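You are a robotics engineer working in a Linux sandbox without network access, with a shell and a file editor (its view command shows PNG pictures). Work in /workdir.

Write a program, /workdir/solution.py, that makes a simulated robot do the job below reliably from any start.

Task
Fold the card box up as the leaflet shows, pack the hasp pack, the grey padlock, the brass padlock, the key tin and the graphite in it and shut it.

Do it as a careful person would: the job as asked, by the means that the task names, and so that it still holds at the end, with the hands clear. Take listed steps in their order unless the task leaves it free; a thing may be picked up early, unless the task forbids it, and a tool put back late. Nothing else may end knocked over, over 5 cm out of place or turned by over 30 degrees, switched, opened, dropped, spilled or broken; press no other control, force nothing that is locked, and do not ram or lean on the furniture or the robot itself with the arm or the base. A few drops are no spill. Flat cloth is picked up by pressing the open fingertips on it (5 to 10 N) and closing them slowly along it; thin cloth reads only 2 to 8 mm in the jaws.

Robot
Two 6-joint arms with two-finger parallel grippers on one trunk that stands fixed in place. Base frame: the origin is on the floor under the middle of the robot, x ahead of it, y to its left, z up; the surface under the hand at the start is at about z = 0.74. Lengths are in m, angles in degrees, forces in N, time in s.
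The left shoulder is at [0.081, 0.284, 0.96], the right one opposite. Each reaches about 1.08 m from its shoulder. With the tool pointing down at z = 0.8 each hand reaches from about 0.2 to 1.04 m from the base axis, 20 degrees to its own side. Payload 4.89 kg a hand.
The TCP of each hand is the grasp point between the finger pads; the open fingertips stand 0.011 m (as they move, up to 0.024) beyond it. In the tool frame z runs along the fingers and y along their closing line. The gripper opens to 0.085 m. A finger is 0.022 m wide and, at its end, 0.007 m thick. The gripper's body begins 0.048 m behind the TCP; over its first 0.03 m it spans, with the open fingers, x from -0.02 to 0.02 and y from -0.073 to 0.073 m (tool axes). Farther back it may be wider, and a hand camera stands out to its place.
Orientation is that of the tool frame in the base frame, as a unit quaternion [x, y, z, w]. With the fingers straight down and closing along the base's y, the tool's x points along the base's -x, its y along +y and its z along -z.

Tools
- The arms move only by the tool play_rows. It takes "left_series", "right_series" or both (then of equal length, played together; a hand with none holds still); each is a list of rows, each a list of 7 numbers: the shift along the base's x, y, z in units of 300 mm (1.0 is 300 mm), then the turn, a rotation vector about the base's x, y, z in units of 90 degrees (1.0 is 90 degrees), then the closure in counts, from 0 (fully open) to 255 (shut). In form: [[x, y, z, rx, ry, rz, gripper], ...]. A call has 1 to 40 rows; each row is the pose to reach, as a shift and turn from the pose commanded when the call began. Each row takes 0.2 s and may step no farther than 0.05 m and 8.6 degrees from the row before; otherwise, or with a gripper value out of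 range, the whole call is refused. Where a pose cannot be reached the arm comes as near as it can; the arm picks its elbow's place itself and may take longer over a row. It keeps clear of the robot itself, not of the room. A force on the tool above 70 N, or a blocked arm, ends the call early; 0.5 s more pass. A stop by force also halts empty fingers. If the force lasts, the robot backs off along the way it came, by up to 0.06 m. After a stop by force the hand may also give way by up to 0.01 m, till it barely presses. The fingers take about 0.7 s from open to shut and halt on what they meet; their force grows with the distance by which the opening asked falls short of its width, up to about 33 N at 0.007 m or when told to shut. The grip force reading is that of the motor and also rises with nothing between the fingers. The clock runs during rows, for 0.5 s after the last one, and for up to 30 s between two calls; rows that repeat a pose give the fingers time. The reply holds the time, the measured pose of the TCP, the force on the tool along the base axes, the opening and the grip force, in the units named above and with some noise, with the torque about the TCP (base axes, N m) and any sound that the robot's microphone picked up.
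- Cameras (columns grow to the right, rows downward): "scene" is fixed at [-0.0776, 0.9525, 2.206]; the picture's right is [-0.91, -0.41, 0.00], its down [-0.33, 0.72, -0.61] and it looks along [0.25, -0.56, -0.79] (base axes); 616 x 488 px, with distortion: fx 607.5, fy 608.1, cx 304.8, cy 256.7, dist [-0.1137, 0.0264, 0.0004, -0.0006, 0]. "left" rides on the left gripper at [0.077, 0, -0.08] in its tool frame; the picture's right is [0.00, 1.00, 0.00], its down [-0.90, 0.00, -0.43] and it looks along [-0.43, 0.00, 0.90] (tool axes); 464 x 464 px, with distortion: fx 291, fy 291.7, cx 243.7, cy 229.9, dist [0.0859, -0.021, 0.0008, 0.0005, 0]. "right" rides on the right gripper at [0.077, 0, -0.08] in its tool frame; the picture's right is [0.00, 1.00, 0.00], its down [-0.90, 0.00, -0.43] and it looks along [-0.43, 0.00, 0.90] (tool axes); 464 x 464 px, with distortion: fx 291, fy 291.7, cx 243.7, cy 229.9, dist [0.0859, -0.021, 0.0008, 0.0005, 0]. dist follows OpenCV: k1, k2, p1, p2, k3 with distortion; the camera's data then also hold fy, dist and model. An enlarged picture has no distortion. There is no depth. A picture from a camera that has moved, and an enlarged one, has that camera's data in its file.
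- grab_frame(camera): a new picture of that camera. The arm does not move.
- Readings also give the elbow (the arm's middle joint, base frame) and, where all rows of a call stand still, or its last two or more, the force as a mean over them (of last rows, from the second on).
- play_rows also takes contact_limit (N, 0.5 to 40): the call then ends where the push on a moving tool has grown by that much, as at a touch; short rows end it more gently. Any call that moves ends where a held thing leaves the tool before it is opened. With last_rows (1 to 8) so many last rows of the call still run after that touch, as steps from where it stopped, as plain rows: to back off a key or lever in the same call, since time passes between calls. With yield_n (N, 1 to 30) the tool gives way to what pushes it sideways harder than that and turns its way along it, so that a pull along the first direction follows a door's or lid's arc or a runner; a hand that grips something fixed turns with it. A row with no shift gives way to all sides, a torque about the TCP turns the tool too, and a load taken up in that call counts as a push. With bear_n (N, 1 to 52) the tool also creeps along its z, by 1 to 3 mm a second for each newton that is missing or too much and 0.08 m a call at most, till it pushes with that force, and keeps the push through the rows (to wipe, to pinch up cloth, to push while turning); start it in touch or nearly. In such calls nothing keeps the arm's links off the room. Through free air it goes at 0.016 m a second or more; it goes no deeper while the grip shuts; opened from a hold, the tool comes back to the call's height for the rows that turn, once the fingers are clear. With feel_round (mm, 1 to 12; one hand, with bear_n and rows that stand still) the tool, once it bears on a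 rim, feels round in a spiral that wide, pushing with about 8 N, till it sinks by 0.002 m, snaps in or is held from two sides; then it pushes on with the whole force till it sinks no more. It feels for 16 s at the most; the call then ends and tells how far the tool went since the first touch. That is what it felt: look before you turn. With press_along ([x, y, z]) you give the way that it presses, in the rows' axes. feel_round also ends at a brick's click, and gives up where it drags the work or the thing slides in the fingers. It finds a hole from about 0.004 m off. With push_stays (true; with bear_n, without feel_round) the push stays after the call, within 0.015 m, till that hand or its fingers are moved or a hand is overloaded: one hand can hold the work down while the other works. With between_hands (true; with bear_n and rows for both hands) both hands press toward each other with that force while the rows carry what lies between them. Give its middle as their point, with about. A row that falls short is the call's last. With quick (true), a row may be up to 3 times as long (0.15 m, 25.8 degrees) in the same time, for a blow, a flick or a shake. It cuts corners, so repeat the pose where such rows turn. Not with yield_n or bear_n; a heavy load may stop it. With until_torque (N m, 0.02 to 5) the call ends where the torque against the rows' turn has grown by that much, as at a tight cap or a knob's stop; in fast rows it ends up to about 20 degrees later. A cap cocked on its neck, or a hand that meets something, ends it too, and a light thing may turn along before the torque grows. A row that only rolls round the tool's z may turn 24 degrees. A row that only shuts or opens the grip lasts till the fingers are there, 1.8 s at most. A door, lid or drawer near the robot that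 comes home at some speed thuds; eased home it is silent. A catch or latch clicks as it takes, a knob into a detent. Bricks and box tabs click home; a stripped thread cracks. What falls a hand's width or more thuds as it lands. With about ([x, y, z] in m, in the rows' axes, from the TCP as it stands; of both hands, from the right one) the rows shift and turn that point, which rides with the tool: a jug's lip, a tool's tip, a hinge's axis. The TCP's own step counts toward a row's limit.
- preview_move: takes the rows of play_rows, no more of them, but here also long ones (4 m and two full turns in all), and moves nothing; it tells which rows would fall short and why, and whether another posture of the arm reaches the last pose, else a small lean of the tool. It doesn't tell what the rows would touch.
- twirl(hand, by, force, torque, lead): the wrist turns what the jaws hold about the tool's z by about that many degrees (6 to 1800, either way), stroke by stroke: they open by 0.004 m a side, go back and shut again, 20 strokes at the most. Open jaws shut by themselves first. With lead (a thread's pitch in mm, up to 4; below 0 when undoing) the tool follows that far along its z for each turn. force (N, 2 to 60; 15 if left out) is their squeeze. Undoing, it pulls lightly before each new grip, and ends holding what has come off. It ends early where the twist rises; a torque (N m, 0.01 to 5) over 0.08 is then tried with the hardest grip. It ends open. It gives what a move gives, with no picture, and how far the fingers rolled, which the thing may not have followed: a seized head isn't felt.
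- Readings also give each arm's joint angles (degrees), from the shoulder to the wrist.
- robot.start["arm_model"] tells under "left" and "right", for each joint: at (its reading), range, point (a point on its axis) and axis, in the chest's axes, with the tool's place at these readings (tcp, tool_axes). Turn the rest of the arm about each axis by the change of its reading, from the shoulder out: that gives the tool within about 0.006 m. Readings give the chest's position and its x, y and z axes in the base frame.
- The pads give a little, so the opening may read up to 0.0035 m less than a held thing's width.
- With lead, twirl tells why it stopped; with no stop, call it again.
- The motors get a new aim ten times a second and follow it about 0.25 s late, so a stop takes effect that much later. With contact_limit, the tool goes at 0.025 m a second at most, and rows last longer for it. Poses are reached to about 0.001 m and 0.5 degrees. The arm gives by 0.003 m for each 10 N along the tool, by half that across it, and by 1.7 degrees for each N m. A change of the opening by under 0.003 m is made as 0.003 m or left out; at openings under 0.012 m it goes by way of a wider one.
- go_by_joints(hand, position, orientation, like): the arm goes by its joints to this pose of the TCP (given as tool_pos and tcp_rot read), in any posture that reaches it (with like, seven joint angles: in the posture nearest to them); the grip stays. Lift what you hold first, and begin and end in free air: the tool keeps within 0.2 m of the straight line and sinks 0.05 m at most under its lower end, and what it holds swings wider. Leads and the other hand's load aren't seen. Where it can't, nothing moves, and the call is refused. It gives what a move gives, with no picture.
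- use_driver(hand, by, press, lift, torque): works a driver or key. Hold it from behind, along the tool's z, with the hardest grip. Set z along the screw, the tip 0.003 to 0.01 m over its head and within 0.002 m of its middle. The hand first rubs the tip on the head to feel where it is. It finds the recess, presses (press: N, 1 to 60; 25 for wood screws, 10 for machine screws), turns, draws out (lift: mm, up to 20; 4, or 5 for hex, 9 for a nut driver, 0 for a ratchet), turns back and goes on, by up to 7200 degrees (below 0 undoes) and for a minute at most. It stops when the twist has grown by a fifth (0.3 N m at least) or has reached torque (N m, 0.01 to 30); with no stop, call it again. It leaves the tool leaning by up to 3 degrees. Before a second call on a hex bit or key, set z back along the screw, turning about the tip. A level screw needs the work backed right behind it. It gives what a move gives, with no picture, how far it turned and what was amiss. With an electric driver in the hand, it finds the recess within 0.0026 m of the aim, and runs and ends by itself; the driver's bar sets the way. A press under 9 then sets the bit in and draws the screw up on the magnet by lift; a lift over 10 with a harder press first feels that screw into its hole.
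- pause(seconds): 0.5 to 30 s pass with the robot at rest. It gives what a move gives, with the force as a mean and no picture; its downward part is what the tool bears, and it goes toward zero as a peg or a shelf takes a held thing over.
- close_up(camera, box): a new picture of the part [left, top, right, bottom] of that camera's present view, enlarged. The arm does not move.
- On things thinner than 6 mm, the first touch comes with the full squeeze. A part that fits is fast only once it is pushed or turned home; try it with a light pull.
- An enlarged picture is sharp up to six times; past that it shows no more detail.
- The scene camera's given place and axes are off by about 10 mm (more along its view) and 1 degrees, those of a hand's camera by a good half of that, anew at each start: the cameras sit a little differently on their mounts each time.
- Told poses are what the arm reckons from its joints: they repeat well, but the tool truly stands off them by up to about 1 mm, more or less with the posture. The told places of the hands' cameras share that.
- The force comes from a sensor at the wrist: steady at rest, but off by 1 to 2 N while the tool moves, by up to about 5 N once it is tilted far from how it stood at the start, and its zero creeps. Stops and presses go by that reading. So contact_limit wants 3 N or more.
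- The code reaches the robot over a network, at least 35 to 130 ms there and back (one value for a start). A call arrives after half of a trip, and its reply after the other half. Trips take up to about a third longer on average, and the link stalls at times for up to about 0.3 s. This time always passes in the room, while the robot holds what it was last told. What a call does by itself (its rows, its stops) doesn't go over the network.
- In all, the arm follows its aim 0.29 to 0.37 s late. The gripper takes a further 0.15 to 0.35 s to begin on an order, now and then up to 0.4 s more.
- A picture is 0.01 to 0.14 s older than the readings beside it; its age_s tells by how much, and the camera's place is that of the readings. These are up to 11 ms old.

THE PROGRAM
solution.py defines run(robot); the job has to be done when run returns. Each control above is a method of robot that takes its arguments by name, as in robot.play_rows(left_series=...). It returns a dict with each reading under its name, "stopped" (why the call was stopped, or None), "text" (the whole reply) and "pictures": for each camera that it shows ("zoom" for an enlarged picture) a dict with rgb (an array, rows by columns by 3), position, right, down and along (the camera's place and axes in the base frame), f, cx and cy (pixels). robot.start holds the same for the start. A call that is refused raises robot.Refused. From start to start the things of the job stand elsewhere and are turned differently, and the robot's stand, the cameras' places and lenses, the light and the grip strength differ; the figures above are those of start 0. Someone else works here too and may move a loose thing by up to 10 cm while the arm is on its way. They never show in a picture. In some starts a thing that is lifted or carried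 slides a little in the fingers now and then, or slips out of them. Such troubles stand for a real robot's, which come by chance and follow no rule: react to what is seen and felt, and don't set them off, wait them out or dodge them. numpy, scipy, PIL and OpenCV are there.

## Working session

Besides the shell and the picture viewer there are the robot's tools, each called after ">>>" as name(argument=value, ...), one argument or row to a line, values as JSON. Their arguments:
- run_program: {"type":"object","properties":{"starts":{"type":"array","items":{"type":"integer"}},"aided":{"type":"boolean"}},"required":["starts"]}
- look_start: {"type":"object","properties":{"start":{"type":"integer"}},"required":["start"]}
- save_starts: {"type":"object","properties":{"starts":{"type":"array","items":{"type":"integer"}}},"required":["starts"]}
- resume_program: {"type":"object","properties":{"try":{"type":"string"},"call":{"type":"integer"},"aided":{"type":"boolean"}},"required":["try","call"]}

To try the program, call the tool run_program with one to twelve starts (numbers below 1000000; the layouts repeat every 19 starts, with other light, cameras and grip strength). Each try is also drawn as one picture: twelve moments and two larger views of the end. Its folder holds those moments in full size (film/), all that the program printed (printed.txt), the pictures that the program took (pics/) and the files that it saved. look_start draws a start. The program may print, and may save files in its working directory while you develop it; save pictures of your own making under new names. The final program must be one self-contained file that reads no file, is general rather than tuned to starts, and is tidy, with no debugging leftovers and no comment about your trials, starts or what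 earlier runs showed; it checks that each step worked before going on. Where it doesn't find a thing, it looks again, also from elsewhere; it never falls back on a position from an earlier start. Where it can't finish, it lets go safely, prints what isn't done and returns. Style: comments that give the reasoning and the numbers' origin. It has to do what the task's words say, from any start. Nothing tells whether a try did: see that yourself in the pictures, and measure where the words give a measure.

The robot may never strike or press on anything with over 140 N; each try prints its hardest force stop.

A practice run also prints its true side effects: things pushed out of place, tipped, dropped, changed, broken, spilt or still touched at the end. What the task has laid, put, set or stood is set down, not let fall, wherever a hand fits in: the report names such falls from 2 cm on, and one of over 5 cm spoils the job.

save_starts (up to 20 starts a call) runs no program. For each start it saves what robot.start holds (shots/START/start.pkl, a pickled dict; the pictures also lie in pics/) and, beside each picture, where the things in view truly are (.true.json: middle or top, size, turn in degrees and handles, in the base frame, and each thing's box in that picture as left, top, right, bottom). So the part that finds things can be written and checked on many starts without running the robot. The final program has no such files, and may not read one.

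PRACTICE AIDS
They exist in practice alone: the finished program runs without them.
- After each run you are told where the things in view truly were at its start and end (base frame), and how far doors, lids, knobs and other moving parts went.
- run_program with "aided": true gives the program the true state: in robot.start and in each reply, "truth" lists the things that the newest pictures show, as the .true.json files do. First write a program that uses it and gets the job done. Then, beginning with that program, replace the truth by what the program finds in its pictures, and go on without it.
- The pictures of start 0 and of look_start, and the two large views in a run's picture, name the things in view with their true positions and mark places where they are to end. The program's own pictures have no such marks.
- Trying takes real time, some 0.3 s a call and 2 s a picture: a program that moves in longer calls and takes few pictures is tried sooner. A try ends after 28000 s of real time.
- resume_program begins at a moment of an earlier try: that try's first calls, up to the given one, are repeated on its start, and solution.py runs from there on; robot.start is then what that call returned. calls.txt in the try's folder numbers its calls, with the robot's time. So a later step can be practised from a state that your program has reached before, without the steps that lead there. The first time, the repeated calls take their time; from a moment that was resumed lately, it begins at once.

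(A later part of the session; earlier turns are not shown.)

```bash
cd /workdir && cat src/h_pack.py
```

```text
def gauge(shapes):
    """Gives a measure of how far each of some points stays from these shapes, seen from above; negative inside."""
    hulls = [ConvexHull(shape[:, :2]).equations for shape in shapes]
    return lambda points: np.min([np.full(len(points), np.inf)] +
                                 [(points[:, :2] @ hull[:, :2].T + hull[:, 2]).max(1) for hull in hulls], 0)


class Packer(Folder):
    """Packing, with the left hand, which is on the board's side; and shutting the lid."""
    BOARD = 11      # the board's thickness
    THICK = 18      # that of the things, within 2 mm
    GRIP = 3.5      # fingertips above a thing's foot

    def __init__(self, robot):
        super().__init__(robot)
        self.seen = {}      # where each thing that is still to pack was last seen: its foot and its heading
        self.inside = []    # the outlines of the packed things, in the box's frame

    def ground(self, point):
        """The point under `point` on the board, the box's floor or the table."""
        point = np.array([*point[:2], TABLE])
        if self.room.from_board(point) < -5:
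            return point + UP * self.BOARD
        return point + UP * CARD * np.all(np.abs(self.box.local(point)[:2]) < (101, 89))

    def others(self, item, seen):
        """The outlines of all things but this one."""
        loose = [other.outline(*seen[other.name]) for other in ITEMS if other is not item and other.name in seen]
        return loose + [self.box.point(outline) for outline in self.inside]

    def card(self):
        return [self.box.point(np.vstack(panel)) for name, panel in folded(self.bent).items() if name != "floor"]

    def bed(self, item, foot, heading):
        """Where a thing's foot rests. The one in turn may have fallen on others, and stays there if they bear its middle."""
        foot, apart = self.ground(foot), gauge(self.others(item, self.seen))
        body = laid(np.vstack([item.body * share for share in np.linspace(0, 1, 8)]), foot, heading)
        borne = np.float32(body[apart(body) < 0, :2])
        on_top = item is ITEMS[len(self.inside)] and len(borne) and cv2.pointPolygonTest(cv2.convexHull(borne), foot[:2], True) > -1
        return foot + UP * self.THICK * on_top

    def spot(self, item, view, near, reach, least=0.6):
        """Looks for the thing in the view, and once more if it lies higher or lower than supposed.
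        Gives the score of the match if it is better than `least`, else 0."""
        foot, heading, score = item.find(view, self.ground(near), reach, self.room)
        bed = self.bed(item, foot, heading)
        if score > 0.4 and bed[2] != foot[2]:
            foot, heading, score = item.find(view, bed, 15, self.room)
        self.compare_item(item, (foot, heading, score))  # dev
        if score <= least:
            return 0
        self.seen[item.name] = foot, heading
        return score

    def seek(self, item, near):
        """Looks for the thing round `near`, on the board and in the box, each from up to three sides.
        A thing in full view scores over 0.8, which glare on the wood does not; failing that the best match counts."""
        best = 0
        for side, place in itertools.product(np.array([(-1, 0, 0), (0, 1, 0), (0, -1, 0)]),
                                             (near, self.room.board, self.box.origin)):
            with contextlib.suppress(Trouble):
                eye = self.eye(self.ground(place) + 70 * side, 260, side, 0)
                view, = self.views_from({"left": eye}, max(self.top(), 150) + 20)
                best = max(best, self.spot(item, view, place, 200, max(best, 0.55)))
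            if best > 0.8:
                break
        if not best:
            raise Trouble(f"the {item.name} was not found")

    def take_stock(self, item, near):
        """Looks for the thing, and in the same view for those that are to be packed after it."""
        self.seek(item, near)
        view = self.snap("left")
        for other in ITEMS[ITEMS.index(item) + 1:]:
            self.spot(other, view, self.room.board, 200, 0.75)

    def skim(self, goal, least=45, **options):
        """Takes the left hand to over the goal, as low as the box allows, so that what slips falls little.
        A thing sticks out up to 60 mm from the fingers; farther out the hand is higher than a 45 degree cone.
        The open lid may stand 6 degrees off its believed angle."""
        walls = self.bent["back wall"] + np.array([-6, 6])
        rim = self.box.point(np.vstack([rim_points(folded({**self.bent, "back wall": wall}))[0][1] for wall in walls]))

        def clear(pose):
            away = np.linalg.norm(rim[:, :2] - pose.p[:2], axis=1)
            return self.over(pose, max(least, np.max(rim[:, 2] - TABLE + 20 - np.maximum(away - 60, 0))))

        start = clear(self.rig.aim["left"])
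        way = self.rig.line("left", start, clear(goal), self.rig.joints("left"), 28)[0]
        self.rig.go({"left": [start] + [clear(pose) for pose in way]}, rest=1, **options)
        self.rig.settle("left")

    def rise(self, item, seen):
        """Gives how far fingers at this thing's foot have to be raised to miss the board, the card and the other things."""
        levels = [(gauge([outline]), outline[0, 2] + self.THICK) for outline in self.others(item, seen)]
        levels += [(gauge([panel]), panel[:, 2].max()) for panel in self.card()]
        levels += [(self.room.from_board, TABLE + self.BOARD)]
        return lambda fingers: max(np.max(top + 1 - fingers[apart(fingers) < 2, 2], initial=self.GRIP) for apart, top in levels)

    def within(self, outline):
        """Whether it lies on the box's floor, clear of where the wings, the tuck and the back wall come."""
        x, y, _ = self.box.local(outline).T
        return np.abs(x).max() < 91 and y.min() > -80 and y.max() < 70

    def place_for(self, item):
        """The thing's own place in the box or, if another has come to lie there, the nearest free one."""
        apart, rise = gauge(self.others(item, self.seen)), self.rise(item, self.seen)
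        heading = np.arctan2(*self.box.vector([*item.along, 0])[1::-1])
        for x, y, turned in sorted(itertools.product(range(-120, 121, 4), range(-100, 101, 4), (0, 30)), key=np.linalg.norm):
            place = self.box.point((item.place[0] + x, item.place[1] + y, CARD)), heading + turned * np.pi / 60
            outline = item.outline(*place)
            if self.within(outline) and apart(outline).min() > 2 and rise(item.fingers(*place, 0, 1)) <= self.GRIP:
                return place
        raise Trouble(f"there is no room for the {item.name}")

    def grips(self, item, seen, highest=GRIP):
        """The (heading, shift, spare, height) of each way to get the fingertips down beside the thing."""
        (foot, heading), rise = seen[item.name], self.rise(item, seen)
        headings = np.radians(np.arange(0, 180, 15)) if item.disc else [heading]
        shifts = [shift for shift in range(-27, 28, 9) if abs(shift) <= max(item.length / 2 - 18, 0)]
        grips = [(*grip, rise(item.fingers(foot, *grip))) for grip in itertools.product(headings, shifts, (7, 4.5, 3))]
        return [grip for grip in grips if grip[3] <= highest]

    def grasp(self, item):
        """The poses to take the thing, with open jaws, and to put it down. Of the ways to hold it the deepest and
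        roomiest with the least turning is chosen. Close to its base the arm only reaches with the hand leaning."""
        (foot, heading), (place, along) = self.seen[item.name], self.place_for(item)
        ways, grips = [], self.grips(item, self.seen, item.height - 3) or [(heading, 0, 7, self.GRIP)]
        for (heading, shift, spare, height), sign, lean in itertools.product(grips, (1, -1), (0, 15, -15)):
            poses = []
            for point, angle, gap in ((foot, heading, item.width + 2 * spare), (place, along, item.width)):
                R = axes(-UP, sign * np.array([*ray(angle), 0])) @ turn((0, np.radians(lean), 0))
                tip = point + (*shift * ray(angle), height + abs(lean) / 7)
                poses.append(Pose(tip - R[:, 2] * tip_reach(item.width), R, gap))
            turning = [np.linalg.norm(rotvec(poses[0].R.T @ pose.R)) for pose in (self.rig.aim["left"], poses[1])]
            ways.append((turning[0] + turning[1] / 2 + abs(lean) + abs(shift) / 4 + 3 * height - spare, *poses))
        for _, take, put in sorted(ways, key=lambda way: way[0]):
            if self.rig.can([{"left": [self.over(take, 75), take, self.over(take, 75), self.over(put, 75), put]}]):
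                return take, put
        raise Trouble(f"the {item.name} is out of reach")

    def nudge(self, item):
        """Makes room for the fingers by the shortest push, on the thing or on a neighbour, that does it, if any does."""
        movers = [(other, gauge(self.others(other, self.seen) + self.card()), self.rise(other, self.seen))
                  for other in ITEMS if other.name in self.seen]
        for far, (mover, apart, rise), degrees in itertools.product(range(10, 71, 6), movers, range(0, 360, 30)):
            foot, heading = self.seen[mover.name]
            way, outline = np.array([*ray(heading + np.radians(degrees)), 0]), mover.outline(foot, heading)
            start = foot + way * (((outline - foot) @ way).min() - self.STEP[0] - 4)
            height = rise(start + np.vstack([FINGER, FINGER * (1, -1, 1)]) @ turn(UP * (heading + np.radians(degrees + 90))).T)
            # Only a push square to a side goes straight. It goes 6 mm farther than needed.
            path = [foot + way * along for along in range(0, far + 7, 2)]
            if (degrees % 90 and not mover.disc or height > mover.height - 3
                    or self.ground(path[-1] + way * 15)[2] != self.ground(foot)[2]
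                    or min(apart(outline + point - foot).min() for point in path) < min(apart(outline).min() - 0.5, 2)
                    or not self.grips(item, {**self.seen, mover.name: (foot + way * far, heading)})):
                continue
            for R in sorted((axes(-UP, np.cross(way, UP * sign)) for sign in (1, -1)),
                            key=lambda R: -np.trace(R.T @ self.rig.aim["left"].R)):
                down = Pose(start + UP * (height + tip_reach(0)), R, 0)
                if self.rig.can([{"left": [self.over(down, 75), down, down.moved(way * far)]}]):
                    log("   nudge", mover.name, far, degrees)  # dev
                    self.skim(down, 75)
                    self.rig.go({"left": [down]}, step=3, contact_limit=8)
                    self.rig.go({"left": [down.moved(way * (far + 10))]}, step=4, contact_limit=12)
                    self.rig.go({"left": [down.moved(way * far), self.over(down.moved(way * far), 75)]}, step=15)
                    self.seen[mover.name] = path[-1], heading
                    return True
        return False

    def take(self, item):
        """Picks the thing up. Gives the poses of `grasp`."""
        rig = self.rig
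        for _ in range(7):
            # It may be moved while the hand is on its way, so it is looked at again from just above.
            foot = self.seen[item.name][0]
            self.skim(self.grasp(item)[0].moved(gap=85), 75)
            if not self.spot(item, self.snap("left"), foot, 110):
                self.seek(item, foot)
            elif np.linalg.norm(self.seen[item.name][0] - foot) < 12:
                # A grip by the thing's upper edge alone is the last resort.
                if self.grips(item, self.seen) or not self.nudge(item):
                    break
                self.take_stock(item, self.seen[item.name][0])
        else:
            raise Trouble(f"the {item.name} does not stay in its place")
        if not self.grips(item, self.seen, item.height - 3):
            raise Trouble(f"there is no room for the fingers beside the {item.name}")
        take, put = self.grasp(item)
        rig.go({"left": [self.over(take, 75)]}, rest=2)
        rig.go({"left": [take.moved(UP * (item.height + 2))]}, step=20)
        rig.move({"left": [take]}, step=self.touch_step("left", take), contact_limit=8)
        if rig.aim["left"].p[2] > take.p[2] + 3:
            raise Trouble(f"the fingers do not get down beside the {item.name}")
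        # The jaws close by their least step, 3 mm, until they press with 10 N. That makes it 20 N on a padlock
        # and at most 18 N on a carton, also on one that has fallen on its side.
        for gap in range(item.width - 4, 11, -3):
            rig.go({"left": [rig.aim["left"].moved(gap=gap)]}, rest=3)
            log("   grip", item.name, round(rig.opening("left"), 1), rig.reply["left_gripper_force"])  # dev
            if self.holds(10):
                return take, put
        raise Trouble(f"the {item.name} was not gripped")

    def holds(self, newtons=3):
        """Jaws that are not shut read no force unless there is something between them."""
        return self.rig.reply["left_gripper_force"] > newtons

    def set_down(self, item, pose):
        """Lowers the thing until it touches and lets it go. It may have slid down in the fingers."""
        rig, pose = self.rig, pose.moved(gap=self.rig.aim["left"].gap)
        rig.go({"left": [pose.moved(UP * 24)]}, step=20, carrying=True)
        stop = rig.move({"left": [pose.moved(-UP * 1.5)]}, step=2, contact_limit=6, carrying=True)
        high = rig.measured("left").p[2] - pose.p[2]
        log("   set down", round(high, 1), rig.force("left"), (stop or "")[:80])  # dev
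        if high > 13:
            return False
        rig.go({"left": [rig.aim["left"].moved(gap=item.width + 8)]}, rest=3)
        rig.go({"left": [self.over(rig.aim["left"], 75)]}, step=20)
        return True

    def put_back(self, take):
        """Carries what is still in the fingers back, as far as that can be done, and lowers it until it touches."""
        if self.holds():
            with contextlib.suppress(Trouble):
                self.skim(take.moved(gap=self.rig.aim["left"].gap), carrying=True)
        if self.holds():
            aim = self.rig.aim["left"]
            down = aim.moved(UP * (TABLE + 2 - aim.tip[2]))
            self.rig.move({"left": [down]}, step=self.touch_step("left", down), contact_limit=6, carrying=True)

    def pack(self, item):
        rig = self.rig

        def act(attempt):
            self.make_room([{"left": self.box.pose((*item.place, 12), (0, self.hand_for("near")[1]), gap=50)}], self.box)
            # The right hand watches the box from beside it.
            if np.linalg.norm(self.aside("right").p - rig.aim["right"].p) > 40:
                self.travel({"right": self.aside("right")})
            if attempt or item.name not in self.seen:
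                self.take_stock(item, self.seen[item.name][0] if item.name in self.seen else self.room.board)
            take, put = self.take(item)
            try:
                before = self.box
                self.skim(put.moved(gap=rig.aim["left"].gap), carrying=True)
                if not self.in_place() and self.make_out([self.snap(hand) for hand in HANDS]):
                    put = self.box.adopt(put, before)
                    self.skim(put.moved(gap=rig.aim["left"].gap), carrying=True)
                if not self.holds():
                    raise Trouble(f"the {item.name} slipped out")
                if not self.set_down(item, put):
                    raise Trouble(f"something is in the way of the {item.name}")
                put_down.append(attempt)
            except Trouble:
                self.put_back(take)
                raise
            finally:
                self.seen[item.name] = self.ground(rig.aim["left"].tip), self.seen[item.name][1]

        def packed():
            return item.name in self.seen and self.within(item.outline(*self.seen[item.name]))

        def done():
            near = self.seen[item.name][0] if item.name in self.seen else self.room.board
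            if rig.aim["left"].tip[2] < TABLE + 100:
                rig.go({"left": [self.over(rig.aim["left"].moved(gap=85), 130)]}, rest=2)
            if not self.spot(item, self.snap("left"), near, 60, 0.7):
                self.seek(item, near)
            # A thing that has dropped into the box, or lies well off its place, is taken up once more.
            off = np.linalg.norm(self.seen[item.name][0] - self.place_for(item)[0])
            return packed() and put_down and (off < 8 or len(put_down) > 1)

        put_down = []
        try:
            self.repeat(act, done, 6)
        except Trouble:
            if not packed():
                raise
        self.inside.append(self.box.local(item.outline(*self.seen.pop(item.name))))

    def tighten_wings(self):
        """A wing that has been brushed outward stays so, and meets the side. Both are pushed in by 20 degrees,
        at once so that the box stays put, and with the hands leaning out so that the knuckles miss the tuck."""
        middle = lid_point(self.bent["back wall"], self.bent.get("lid", 0), 125, 30) - 8 * UP

        def beside(x):
            return {self.hand_for(side)[0]: self.box.pose(middle + (s * x, 0, 0), (-1, 0), (10 * s, 10))
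                    for side, s in SIDES.items()}

        self.arrive(beside(130), beside(98))
        for x, rest in ((98, 10), (130, 0)):
            self.rig.go({hand: [pose] for hand, pose in beside(x).items()}, step=6, rest=rest)
            self.show(f"wings {x}", "left")  # dev

    def shut(self):
        """The back hand pushes the lid over from outside. With the lid 22 degrees short of shut the front
        hand turns the tuck in, and both go down together until the tuck is behind the front wall."""
        hand, rig = self.back, self.rig

        def pushing(total, wall=90, along=70, lean=40):
            off = CARD / 2 + 9 * abs(np.sin(np.radians(total + lean)))      # the fingertip's corner touches
            return self.box.pose(lid_point(wall, total - wall, along, -off), (0, 1), (0, -lean))

        def steering(total, tuck, down):
            a = np.radians(tuck)
            point = lid_point(90, total - 90, 168.6 + down * np.cos(a) + 1.5 * np.sin(a), down * np.sin(a) - 1.5 * np.cos(a))
            return self.box.pose(point + (0, 3, -5), (-1, 0), (0, 60))

        def borne():
            return sum(rig.force(either)[2] for either in HANDS)

        def lower(total, finger=None):
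            """Takes the lid to this angle, with the front finger at that pose. Gives the force on both hands."""
            rig.go({hand: [pushing(total)], **({self.front: [finger]} if finger else {})}, step=4, rest=1)
            self.show(f"T{total}", self.front)  # dev
            return borne()

        def act(attempt):
            wall, lid = self.bent["back wall"], self.bent.get("lid", 0)
            if attempt and wall + lid < 95:
                with contextlib.suppress(Trouble):
                    self.tighten_wings()
            # The wall has to be upright when the wings dip in, at 137 degrees, or they land on the back ears.
            # A fresh lid crease is stiff enough to carry the wall along, with the long lever of the lid's far end.
            # Once it has been bent, the finger has to stick to one place and drag the wall by friction.
            if lid < 15:
                along, way = 195, ((35, 35, 150, 55), (45, 45, 150, 55), (55, 55, 140, 55), (75, 70, 120, 55),
                                   (95, 85, 100, 55), (115, 90, 85, 50), (130, 90, 78, 45), (145, 90, 72, 42))
            else:
                along, way = 64, ((110, 70, 64, 50), (130, 84, 66, 45), (145, 90, 68, 42))
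            self.arrive({hand: pushing(min(wall + lid, 158) - 14, wall - 14, along, 55), self.front: steering(158, 5, 70)},
                        {hand: pushing(170), self.front: steering(169, 119, 17)})
            # With nothing in its way the lid goes down under 6 N. A flap that lands on a wall makes it 12 N and more.
            jammed = borne() + 9
            rig.go({hand: [pushing(*a) for a in way if a[0] > wall + lid] + [pushing(152)]}, step=12)
            self.bent.update({"back wall": 90, "lid": 70})
            if lower(158) > jammed:
                raise Trouble("the wings do not go in")
            # The finger comes from above, so that it cannot get under the tuck's edge. It then works up toward the
            # crease, which keeps the lid against the back finger; without that grip the push would slide the box.
            rig.go({self.front: [steering(max(wall + lid, 158), *a) for a in ((5, 47), (29, 31), (57, 30), (85, 26))]}, step=5)
            # The tuck clears the wall from 98 degrees on, and as box and arms give, it lags by up to 20. Bent far
            # past that it would no longer spring out hard enough to hold the lid, so it is asked for in steps.
            for tuck in (119, 126, 133, 140):
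                lower(158, steering(158, 85, 26))
                lower(158, steering(158, tuck, 22))
                if all(lower(total + 2, steering(total, tuck, down)) < jammed for total, down in ((163, 20), (166, 18), (169, 17))):
                    break
            else:
                raise Trouble("the tuck does not go in")
            rig.go({self.front: [rig.aim[self.front].moved(self.box.vector((0, 30, 10)))]}, step=8)
            if lower(176) > jammed + 3:
                raise Trouble("the lid jams")
            lower(181)
            if lower(184) < jammed - 2:
                lower(186)
            rig.wait(8)
            rig.go({hand: [rig.aim[hand].moved(UP * 80)]}, step=8)
            self.bent.update({"lid": 91, "tuck": 90})

        def done():
            views = self.views_from(self.look_poses(over=(130, -120)))
            lid = lid_angle(views, self.box)
            log("   lid", lid)  # dev
            if lid is None:
                self.bent.update({"back wall": 45, "lid": 42, "tuck": 65})
                self.look("back wall", "lid")
                return False
            # A tuck that has missed the box stands out beyond the front wall.
            self.bent.update({"back wall": 90, "lid": lid, "tuck": 90})
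            if not self.make_out(views, ("tuck",)):
                self.look("tuck")
            return lid > 88 and self.bent["tuck"] > 55

        self.repeat(act, done)

    def steps(self):
        return [("find the blank", self.survey),
                ("fold the sides up", self.sides),
                ("fold the front ears in", lambda: self.ears("front")),
                ("lock the front wall", self.front_wall),
                ("fold the back ears in", lambda: self.ears("back")),
                ("lift the tuck", self.tuck),
                ("fold the back wall up", lambda: self.back_wall(0)),
                ("fold the wings in", self.wings),
                ("raise the lid", lambda: self.back_wall(40)),
                *[(f"pack the {item.name}", lambda item=item: self.pack(item)) for item in ITEMS],
                ("shut the lid", self.shut)]
```

```bash
cd /workdir && cat src/a_kin.py src/b_rig.py src/c_box.py
```

```text
import contextlib
import itertools
import re

import numpy as np
import cv2
from scipy.optimize import least_squares
from scipy.spatial import ConvexHull
from scipy.spatial.transform import Rotation

HANDS = ("left", "right")
UP = np.array([0.0, 0.0, 1.0])
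TABLE = 740.0


class Trouble(Exception):
    """A step did not work out and cannot be mended."""


def unit(v):
    v = np.asarray(v, float)
    return v / np.linalg.norm(v)


def ray(angle):
    return np.array([np.cos(angle), np.sin(angle)])


def turn(rotvec):
    return cv2.Rodrigues(np.asarray(rotvec, float))[0]


def rotvec(matrix):
    return Rotation.from_matrix(matrix).as_rotvec()


def axes(fingers, camera):
    """Tool axes (columns) with z along `fingers` and the hand camera on the side `camera`."""
    z = unit(fingers)
    x = unit(camera - z * np.dot(camera, z))
    return np.column_stack([x, np.cross(z, x), z])


def tip_reach(gap):
    """How far the fingertips stand beyond the TCP: they swing on a 57.5 mm link,
    from the stated 11 mm when open to 24 mm when shut."""
    return np.sqrt(57.5 ** 2 - (gap / 2 - 5.5) ** 2) - 33.0


def chain(a, b, radius, count):
    return np.column_stack([np.linspace(a, b, count), np.full(count, radius)])


def gripper_balls(gap):
    """Balls (x, y, z, radius; tool frame) that cover the gripper, its camera and its cable box."""
    tip, share = tip_reach(gap), gap / 85
    parts = [chain((0, 0, -190), (0, 0, -85), 42, 5), chain((45, 0, -115), (80, 0, -101), 25, 3),
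             chain((-40, 0, -103), (-40, 0, -103), 27, 1)]
    for side in (-1, 1):
        knuckle = (0, side * (gap / 2 + 21), tip - 51)
        parts += [chain((0, side * (gap / 2 + 3), tip - 10), (0, side * (gap / 2 + 3), tip - 40), 11, 3),
                  chain(knuckle, (0, side * (53 + 8 * share), -64 - 24 * share), 14, 4),
                  chain((0, side * (gap / 2 + 6), tip - 52), (0, side * 13, -78), 19, 3)]
    return np.vstack(parts)


class Arm:
    """Kinematics of one arm, from the model that the robot tells at the start."""
    USED = [0, 1, 3, 4, 5, 6]

    def __init__(self, model, chest):
        self.zero = np.radians(model["at"])[self.USED]
        self.range = np.radians(model["range"])[self.USED]
        self.points = np.array(model["point"])[self.USED] * 1000 + chest
        self.base = self.points[0, :2]
        self.axes = np.array([unit(a) for a in np.array(model["axis"])[self.USED]])
        self.tcp = np.array(model["tcp"]) * 1000 + chest
        self.tool = Rotation.from_matrix(np.array(model["tool_axes"]).T).as_matrix()

    def forward(self, q):
        R, t, points, dirs = np.eye(3), np.zeros(3), [], []
        for point, axis, change in zip(self.points, self.axes, q - self.zero):
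            points.append(R @ point + t)
            dirs.append(R @ axis)
            R = R @ turn(axis * change)
            t = points[-1] - R @ point
        return R @ self.tcp + t, R @ self.tool, np.array(points), np.array(dirs)

    def solve(self, p, R, q):
        """Joint angles next to q that give the pose, or None."""
        for _ in range(40):
            at, tool, points, dirs = self.forward(q)
            error = np.r_[(p - at) / 300, cv2.Rodrigues(R @ tool.T)[0].ravel()]
            if np.abs(error).max() < 1e-3:
                return q
            J = np.hstack([np.cross(dirs, at - points) / 300, dirs]).T
            step = np.linalg.solve(J.T @ J + 1e-4 * np.eye(6), J.T @ error)
            q = q + step * min(1, 0.4 / np.abs(step).max())
        return None

    def within(self, q, spare=0):
        """Whether all joints are off their stops, and by `spare` degrees more. The elbow has to stay well short
        of straight, and the robot stops it 4 degrees early when it folds."""
        low, high = np.radians([np.add([3, 3, 10 + 10 * spare, 3, 3, 3], spare), np.add([3, 3, 4.5, 3, 3, 3], spare)])
        return bool(np.all(q > self.range[:, 0] + low) and np.all(q < self.range[:, 1] - high))

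    def balls(self, q, gap):
        """Balls (x, y, z, radius; base frame) that cover the arm and its gripper. Those of the upper arm
        take in the 16 mm that the robot keeps free round it."""
        at, tool, (_, shoulder, elbow, wrist1, wrist2, _), dirs = self.forward(q)
        inward = unit(wrist2 - wrist1)
        upper = elbow + inward * np.dot(shoulder - elbow, inward)
        wrist3 = at - tool[:, 2] * 242
        return np.vstack([chain(shoulder, upper, 76, 8), chain(upper, elbow, 76, 3), chain(elbow, wrist1, 42, 12),
                          chain(wrist1 - inward * 20, wrist2, 42, 5),
                          chain(wrist2 + unit(wrist2 - wrist3) * 25, wrist3, 42, 5),
                          chain(wrist3 - tool[:, 2] * 28, wrist3 + tool[:, 2] * 30, 42, 3), Pose(at, tool, gap).balls()])


def ball_gap(a, b):
    return (np.linalg.norm(a[:, None, :3] - b[None, :, :3], axis=2) - a[:, None, 3] - b[None, :, 3]).min()


class Pose:
    """TCP position (mm, base frame), tool axes and jaw opening (mm)."""

    def __init__(self, p, R, gap):
        self.p, self.R, self.gap = np.asarray(p, float), R, gap

    @property
    def tip(self):
        return self.p + self.R[:, 2] * tip_reach(self.gap)

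    def moved(self, shift=(0, 0, 0), gap=None):
        return Pose(self.p + shift, self.R, self.gap if gap is None else gap)

    def balls(self):
        balls = gripper_balls(self.gap)
        return np.column_stack([balls[:, :3] @ self.R.T + self.p, balls[:, 3]])


class Rig:
    """Both arms, driven by absolute poses instead of rows."""
    ROW_TURN = np.radians(8.3)      # just under the 8.6 degrees that a row may turn

    def __init__(self, robot):
        self.robot, self.reply = robot, robot.start
        chest = np.array(robot.start["chest position"]) * 1000
        self.arms = {h: Arm(robot.start["arm_model"][h], chest) for h in HANDS}
        self.aim = {h: self.measured(h) for h in HANDS}
        self.obstacles, self.clicks = [], 0

    def measured(self, hand):
        return Pose(np.array(self.reply[hand + "_tool_pos"]) * 1000,
                    Rotation.from_quat(self.reply[hand + "_tcp_rot"]).as_matrix(), min(self.opening(hand), 85))

    def opening(self, hand):
        return self.reply[hand + "_finger_gap"] * 1000

    def force(self, hand):
        return np.array(self.reply.get(hand + "_mean force", self.reply[hand + "_contact_force"]), float)

    def joints(self, hand):
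        return np.radians(self.reply[hand + "_joint angles"])[Arm.USED]

    def settle(self, hand):
        """Take the measured pose as the aim, after the robot has chosen the aim itself."""
        self.aim[hand] = self.measured(hand).moved(gap=self.aim[hand].gap)

    def line(self, hand, a, b, q, step):
        """Rows from pose a to pose b and their joint angles. The wrist rolls whichever way round
        its last joint allows."""
        arm = self.arms[hand]
        across = np.cross(a.R[:, 2], b.R[:, 2])
        swing = across / max(np.linalg.norm(across), 1e-9) * np.arccos(np.clip(a.R[:, 2] @ b.R[:, 2], -1, 1))
        short = rotvec((turn(swing) @ a.R).T @ b.R)[2]
        for roll in (short, short - np.copysign(2 * np.pi, short)):
            count = max(np.linalg.norm(b.p - a.p) / step, np.hypot(np.linalg.norm(swing), roll) / self.ROW_TURN)
            count = max(1, int(np.ceil(count - 1e-6)))
            poses, angles, now = [], [], q
            for t in np.arange(1, count + 1) / count:
                pose = Pose(a.p + (b.p - a.p) * t, turn(swing * t) @ a.R @ turn(UP * roll * t),
                            a.gap + (b.gap - a.gap) * t)
                now = arm.solve(pose.p, pose.R, now)
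                if now is None or not arm.within(now):
                    break
                poses.append(pose)
                angles.append(now)
            else:
                return poses, angles
        raise Trouble(f"the {hand} arm cannot reach {np.round(b.p)}")

    def plan(self, ways, step, state):
        """Rows (pose and joint angles) for the hands in `ways`, from `state`; all equally many."""
        rows = {}
        for hand, way in ways.items():
            rows[hand] = [state[hand]]
            for goal in way:
                pose, q = rows[hand][-1]
                rows[hand] += zip(*self.line(hand, pose, goal, q, step))
        count = max(map(len, rows.values()))
        return {h: (r + r[-1:] * (count - len(r)))[1:] for h, r in rows.items()}

    def state(self):
        return {h: (self.aim[h], self.joints(h)) for h in HANDS}

    def clearance(self, stages, step=45):
        """Row by row, the room (mm) between the arms, or an arm and an obstacle, if these moves were made in turn."""
        state, rooms = self.state(), []
        for ways in stages:
            for row in zip(*[[(h, r) for r in rows] for h, rows in self.plan(ways, step, state).items()]):
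                state.update(row)
                balls = {h: self.arms[h].balls(q, pose.gap) for h, (pose, q) in state.items()}
                rooms.append(min([ball_gap(*balls.values())] + [room(balls[h]) for room in self.obstacles for h in ways]))
        return rooms

    def room_for(self, poses):
        """The same for one pose of each hand; -50 if an arm cannot take its pose with something to spare."""
        balls = []
        for hand, pose in poses.items():
            arm = self.arms[hand]
            q = arm.solve(pose.p, pose.R, self.joints(hand))
            if q is None or not arm.within(np.r_[q[:5], np.angle(np.exp(1j * q[5]))], 1.5):
                return -50
            balls.append(arm.balls(q, pose.gap))
        return min(ball_gap(*balls), *(room(part) for room in self.obstacles for part in balls))

    def can(self, stages):
        with contextlib.suppress(Trouble):
            return min(self.clearance(stages)) > 5
        return False

    def move(self, ways, step=45, rest=0, carrying=False, **options):
        """Run each hand along its list of poses, `step` mm a row, then stand for `rest` rows.
        Gives the robot's reason if it stopped early."""
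        room = min(self.clearance([ways], step))
        if room < 6: log("   !! room", round(room))  # dev
        if room < 0:
            raise Trouble("there is no room for the arms")
        rows = {h: [pose for pose, _ in r + r[-1:] * rest] for h, r in self.plan(ways, step, self.state()).items()}
        count = max(map(len, rows.values()))
        first = 0
        while first < count:
            last = min(first + 40, count)
            # A call ends before it has turned a hand by half a turn, where a rotation vector flips.
            while any(np.linalg.norm(rotvec(pose.R @ self.aim[h].R.T)) > 2.9
                      for h in rows for pose in rows[h][first:last]):
                last -= 1
            series = {h + "_series": [self.row(h, pose) for pose in rows[h][first:last]] for h in rows}
            self.reply = self.robot.play_rows(**series, **options)
            self.clicks += str(self.reply.get("heard")).count("click")
            self.aim.update({h: rows[h][last - 1] for h in rows})
            stop = self.reply["stopped"] or self.shortfall(rows)
            if stop:
                # After a stop the robot takes the measured poses of both hands as its aims.
                for h in HANDS if self.reply["stopped"] else rows:
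                    self.settle(h)
                if carrying or "left the tool" not in stop:
                    return stop
                # Card that springs out of the fingers is no loss: go on with the row that was cut short.
                last = first + int(re.search(r"row (\d+)", stop).group(1)) - 1
                for h in rows:
                    rows[h].insert(last, rows[h][max(last - 1, 0)])
                count += 1
            first = last
        return None

    def shortfall(self, hands):
        """An arm that cannot reach a pose is not stopped; only the reply's text tells of it."""
        for hand in hands:
            if f"{hand} hand out of reach" in self.reply["text"]:
                log("   !! short", hand, self.measured(hand).p - self.aim[hand].p, re.findall(r"out of reach.*", self.reply["text"])[0][45:150])  # dev
                if np.linalg.norm(self.measured(hand).p - self.aim[hand].p) > 3:
                    return f"the {hand} arm fell short"
        return None

    def go(self, ways, **options):
        """A move that has no reason to stop early."""
        stop = self.move(ways, **options)
        if stop:
            raise Trouble(stop)

    def wait(self, seconds):
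        self.reply = self.robot.pause(seconds=seconds)

    def row(self, hand, pose):
        aim = self.aim[hand]
        return [*map(float, (pose.p - aim.p) / 300), *map(float, rotvec(pose.R @ aim.R.T) / (np.pi / 2)),
                int(round(np.clip(255 * (1 - pose.gap / 85), 0, 255)))]


def band(*rows):
    """An outline that is symmetric in x, from its (half width, y) rows."""
    return [(x, y) for x, y in rows] + [(-x, y) for x, y in rows[::-1]]


# The flat blank, measured in the box's frame. For each panel: the panel that it hangs on, a point on its
# crease, the way out from that crease, and its outline. The card is 3 mm thick and bends about its middle.
CARD = 3.0
PANELS = {
    "floor": (None, (0, 0), (0, 1), band((101.3, -89), (101.3, 89))),
    "front wall": ("floor", (0, 89), (0, 1), band((102.5, 89), (102.5, 137.9))),
    "wall top": ("front wall", (0, 137.9), (0, 1), band((100, 137.9), (99.6, 144.7))),
    "inner wall": ("wall top", (0, 144.7), (0, 1), band((99.6, 144.7), (96.5, 193))),
    "back wall": ("floor", (0, -89), (0, -1), band((102.5, -138.4), (102.5, -89))),
    "lid": ("back wall", (0, -138.4), (0, -1), band((97.5, -307), (97.5, -138.4))),
    "tuck": ("lid", (0, -307), (0, -1), band((80.5, -348), (92.5, -307))),
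}
SIDES = {"far": 1, "near": -1}
PANELS.update({
    f"{side} {name}": (parent.format(side), np.multiply(point, (s, 1)), np.multiply(out, (s, 1)),
                       np.multiply(outline, (s, 1)))
    for side, s in SIDES.items() for name, parent, point, out, outline in (
        ("side", "floor", (101.3, 0), (1, 0), [(101.3, -86), (150.8, -86), (150.8, 86), (101.3, 86)]),
        ("front ear", "{} side", (0, 86), (0, 1), [(104, 86), (149, 86), (149, 125), (139, 146), (104, 146)]),
        ("back ear", "{} side", (0, -86), (0, -1), [(104, -86), (149, -86), (149, -123), (139, -143), (104, -143)]),
        ("wing", "lid", (97.5, 0), (1, 0), [(97.5, -144.5), (108, -148), (120, -159.5), (130, -173.5),
                                            (138.3, -191), (138.3, -285), (97.5, -301)]))})


def folded(angles):
    """Each panel's corners (face, corner, xyz) in the box's frame, with the creases at these angles."""
    moves, corners = {None: (np.eye(3), np.zeros(3))}, {}
    for name, (parent, point, out, outline) in PANELS.items():
        R, t = moves[parent]
        pivot = np.array([*point, CARD / 2])
        bent = R @ turn(np.array([out[1], -out[0], 0]) * np.radians(angles.get(name, 0)))
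        moves[name] = bent, R @ pivot + t - bent @ pivot
        flat = np.array([[(x, y, z) for x, y in outline] for z in (0, CARD)])
        corners[name] = flat @ bent.T + moves[name][1]
    return corners


def lid_point(wall, lid, along, inward=0):
    """The point `along` the lid from its crease and `inward` off it, with the two creases at these angles."""
    wall, total = np.radians([wall, wall + lid])
    out, z = 49.4 * ray(wall) + along * ray(total) + inward * ray(total + np.pi / 2)
    return np.array([0, -89 - out, CARD / 2 + z])


class Frame:
    """The box's own frame: origin on the table under the middle of its floor, y toward the front wall
    and x toward the side that is farther from the robot. The blank is symmetric in x, so a blank that
    lies turned round simply gets a mirrored frame."""

    def __init__(self, x, y, heading, mirrored=None):
        self.origin, self.heading = np.array([x, y, TABLE]), heading
        front = np.array([*ray(heading), 0])
        self.mirrored = bool(front[1] < 0) if mirrored is None else mirrored
        self.axes = np.array([np.cross(front, UP) * (-1 if self.mirrored else 1), front, UP])

    def moved(self, dx, dy, degrees):
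        return Frame(*(self.origin[:2] + (dx, dy)), self.heading + np.radians(degrees), self.mirrored)

    def way_to(self, goal):
        move = np.r_[(goal.origin - self.origin)[:2], np.degrees(np.angle(np.exp(1j * (goal.heading - self.heading))))]
        return [self.moved(*move * share) for share in np.linspace(0, 1, 7)]

    def near(self, other, distance):
        """Whether both ends of the blank are within this distance of where they are in the other frame."""
        ends = [(0, 150, 0), (0, -300, 0)]
        return np.linalg.norm(self.point(ends) - other.point(ends), axis=1).max() < distance

    def point(self, p):
        return self.origin + np.asarray(p, float) @ self.axes

    def vector(self, v):
        return np.asarray(v, float) @ self.axes

    def local(self, p):
        return (np.asarray(p, float) - self.origin) @ self.axes.T

    def adopt(self, pose, old):
        """The pose that stands to this frame as `pose` does to the frame `old`."""
        return Pose(self.point(old.local(pose.p)), turn(UP * (self.heading - old.heading)) @ pose.R, pose.gap)

    def pose(self, tip, camera, lean=(0, 0), gap=0):
        """The pose with the middle of the fingertips at `tip`, the hand leaning toward x and y by
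        `lean` (degrees) and its camera on the side `camera`."""
        fingers = -self.vector([*np.tan(np.radians(lean)), 1])
        R = axes(fingers, self.vector([*camera, 0]))
        return Pose(self.point(tip) - R[:, 2] * tip_reach(gap), R, gap)
```

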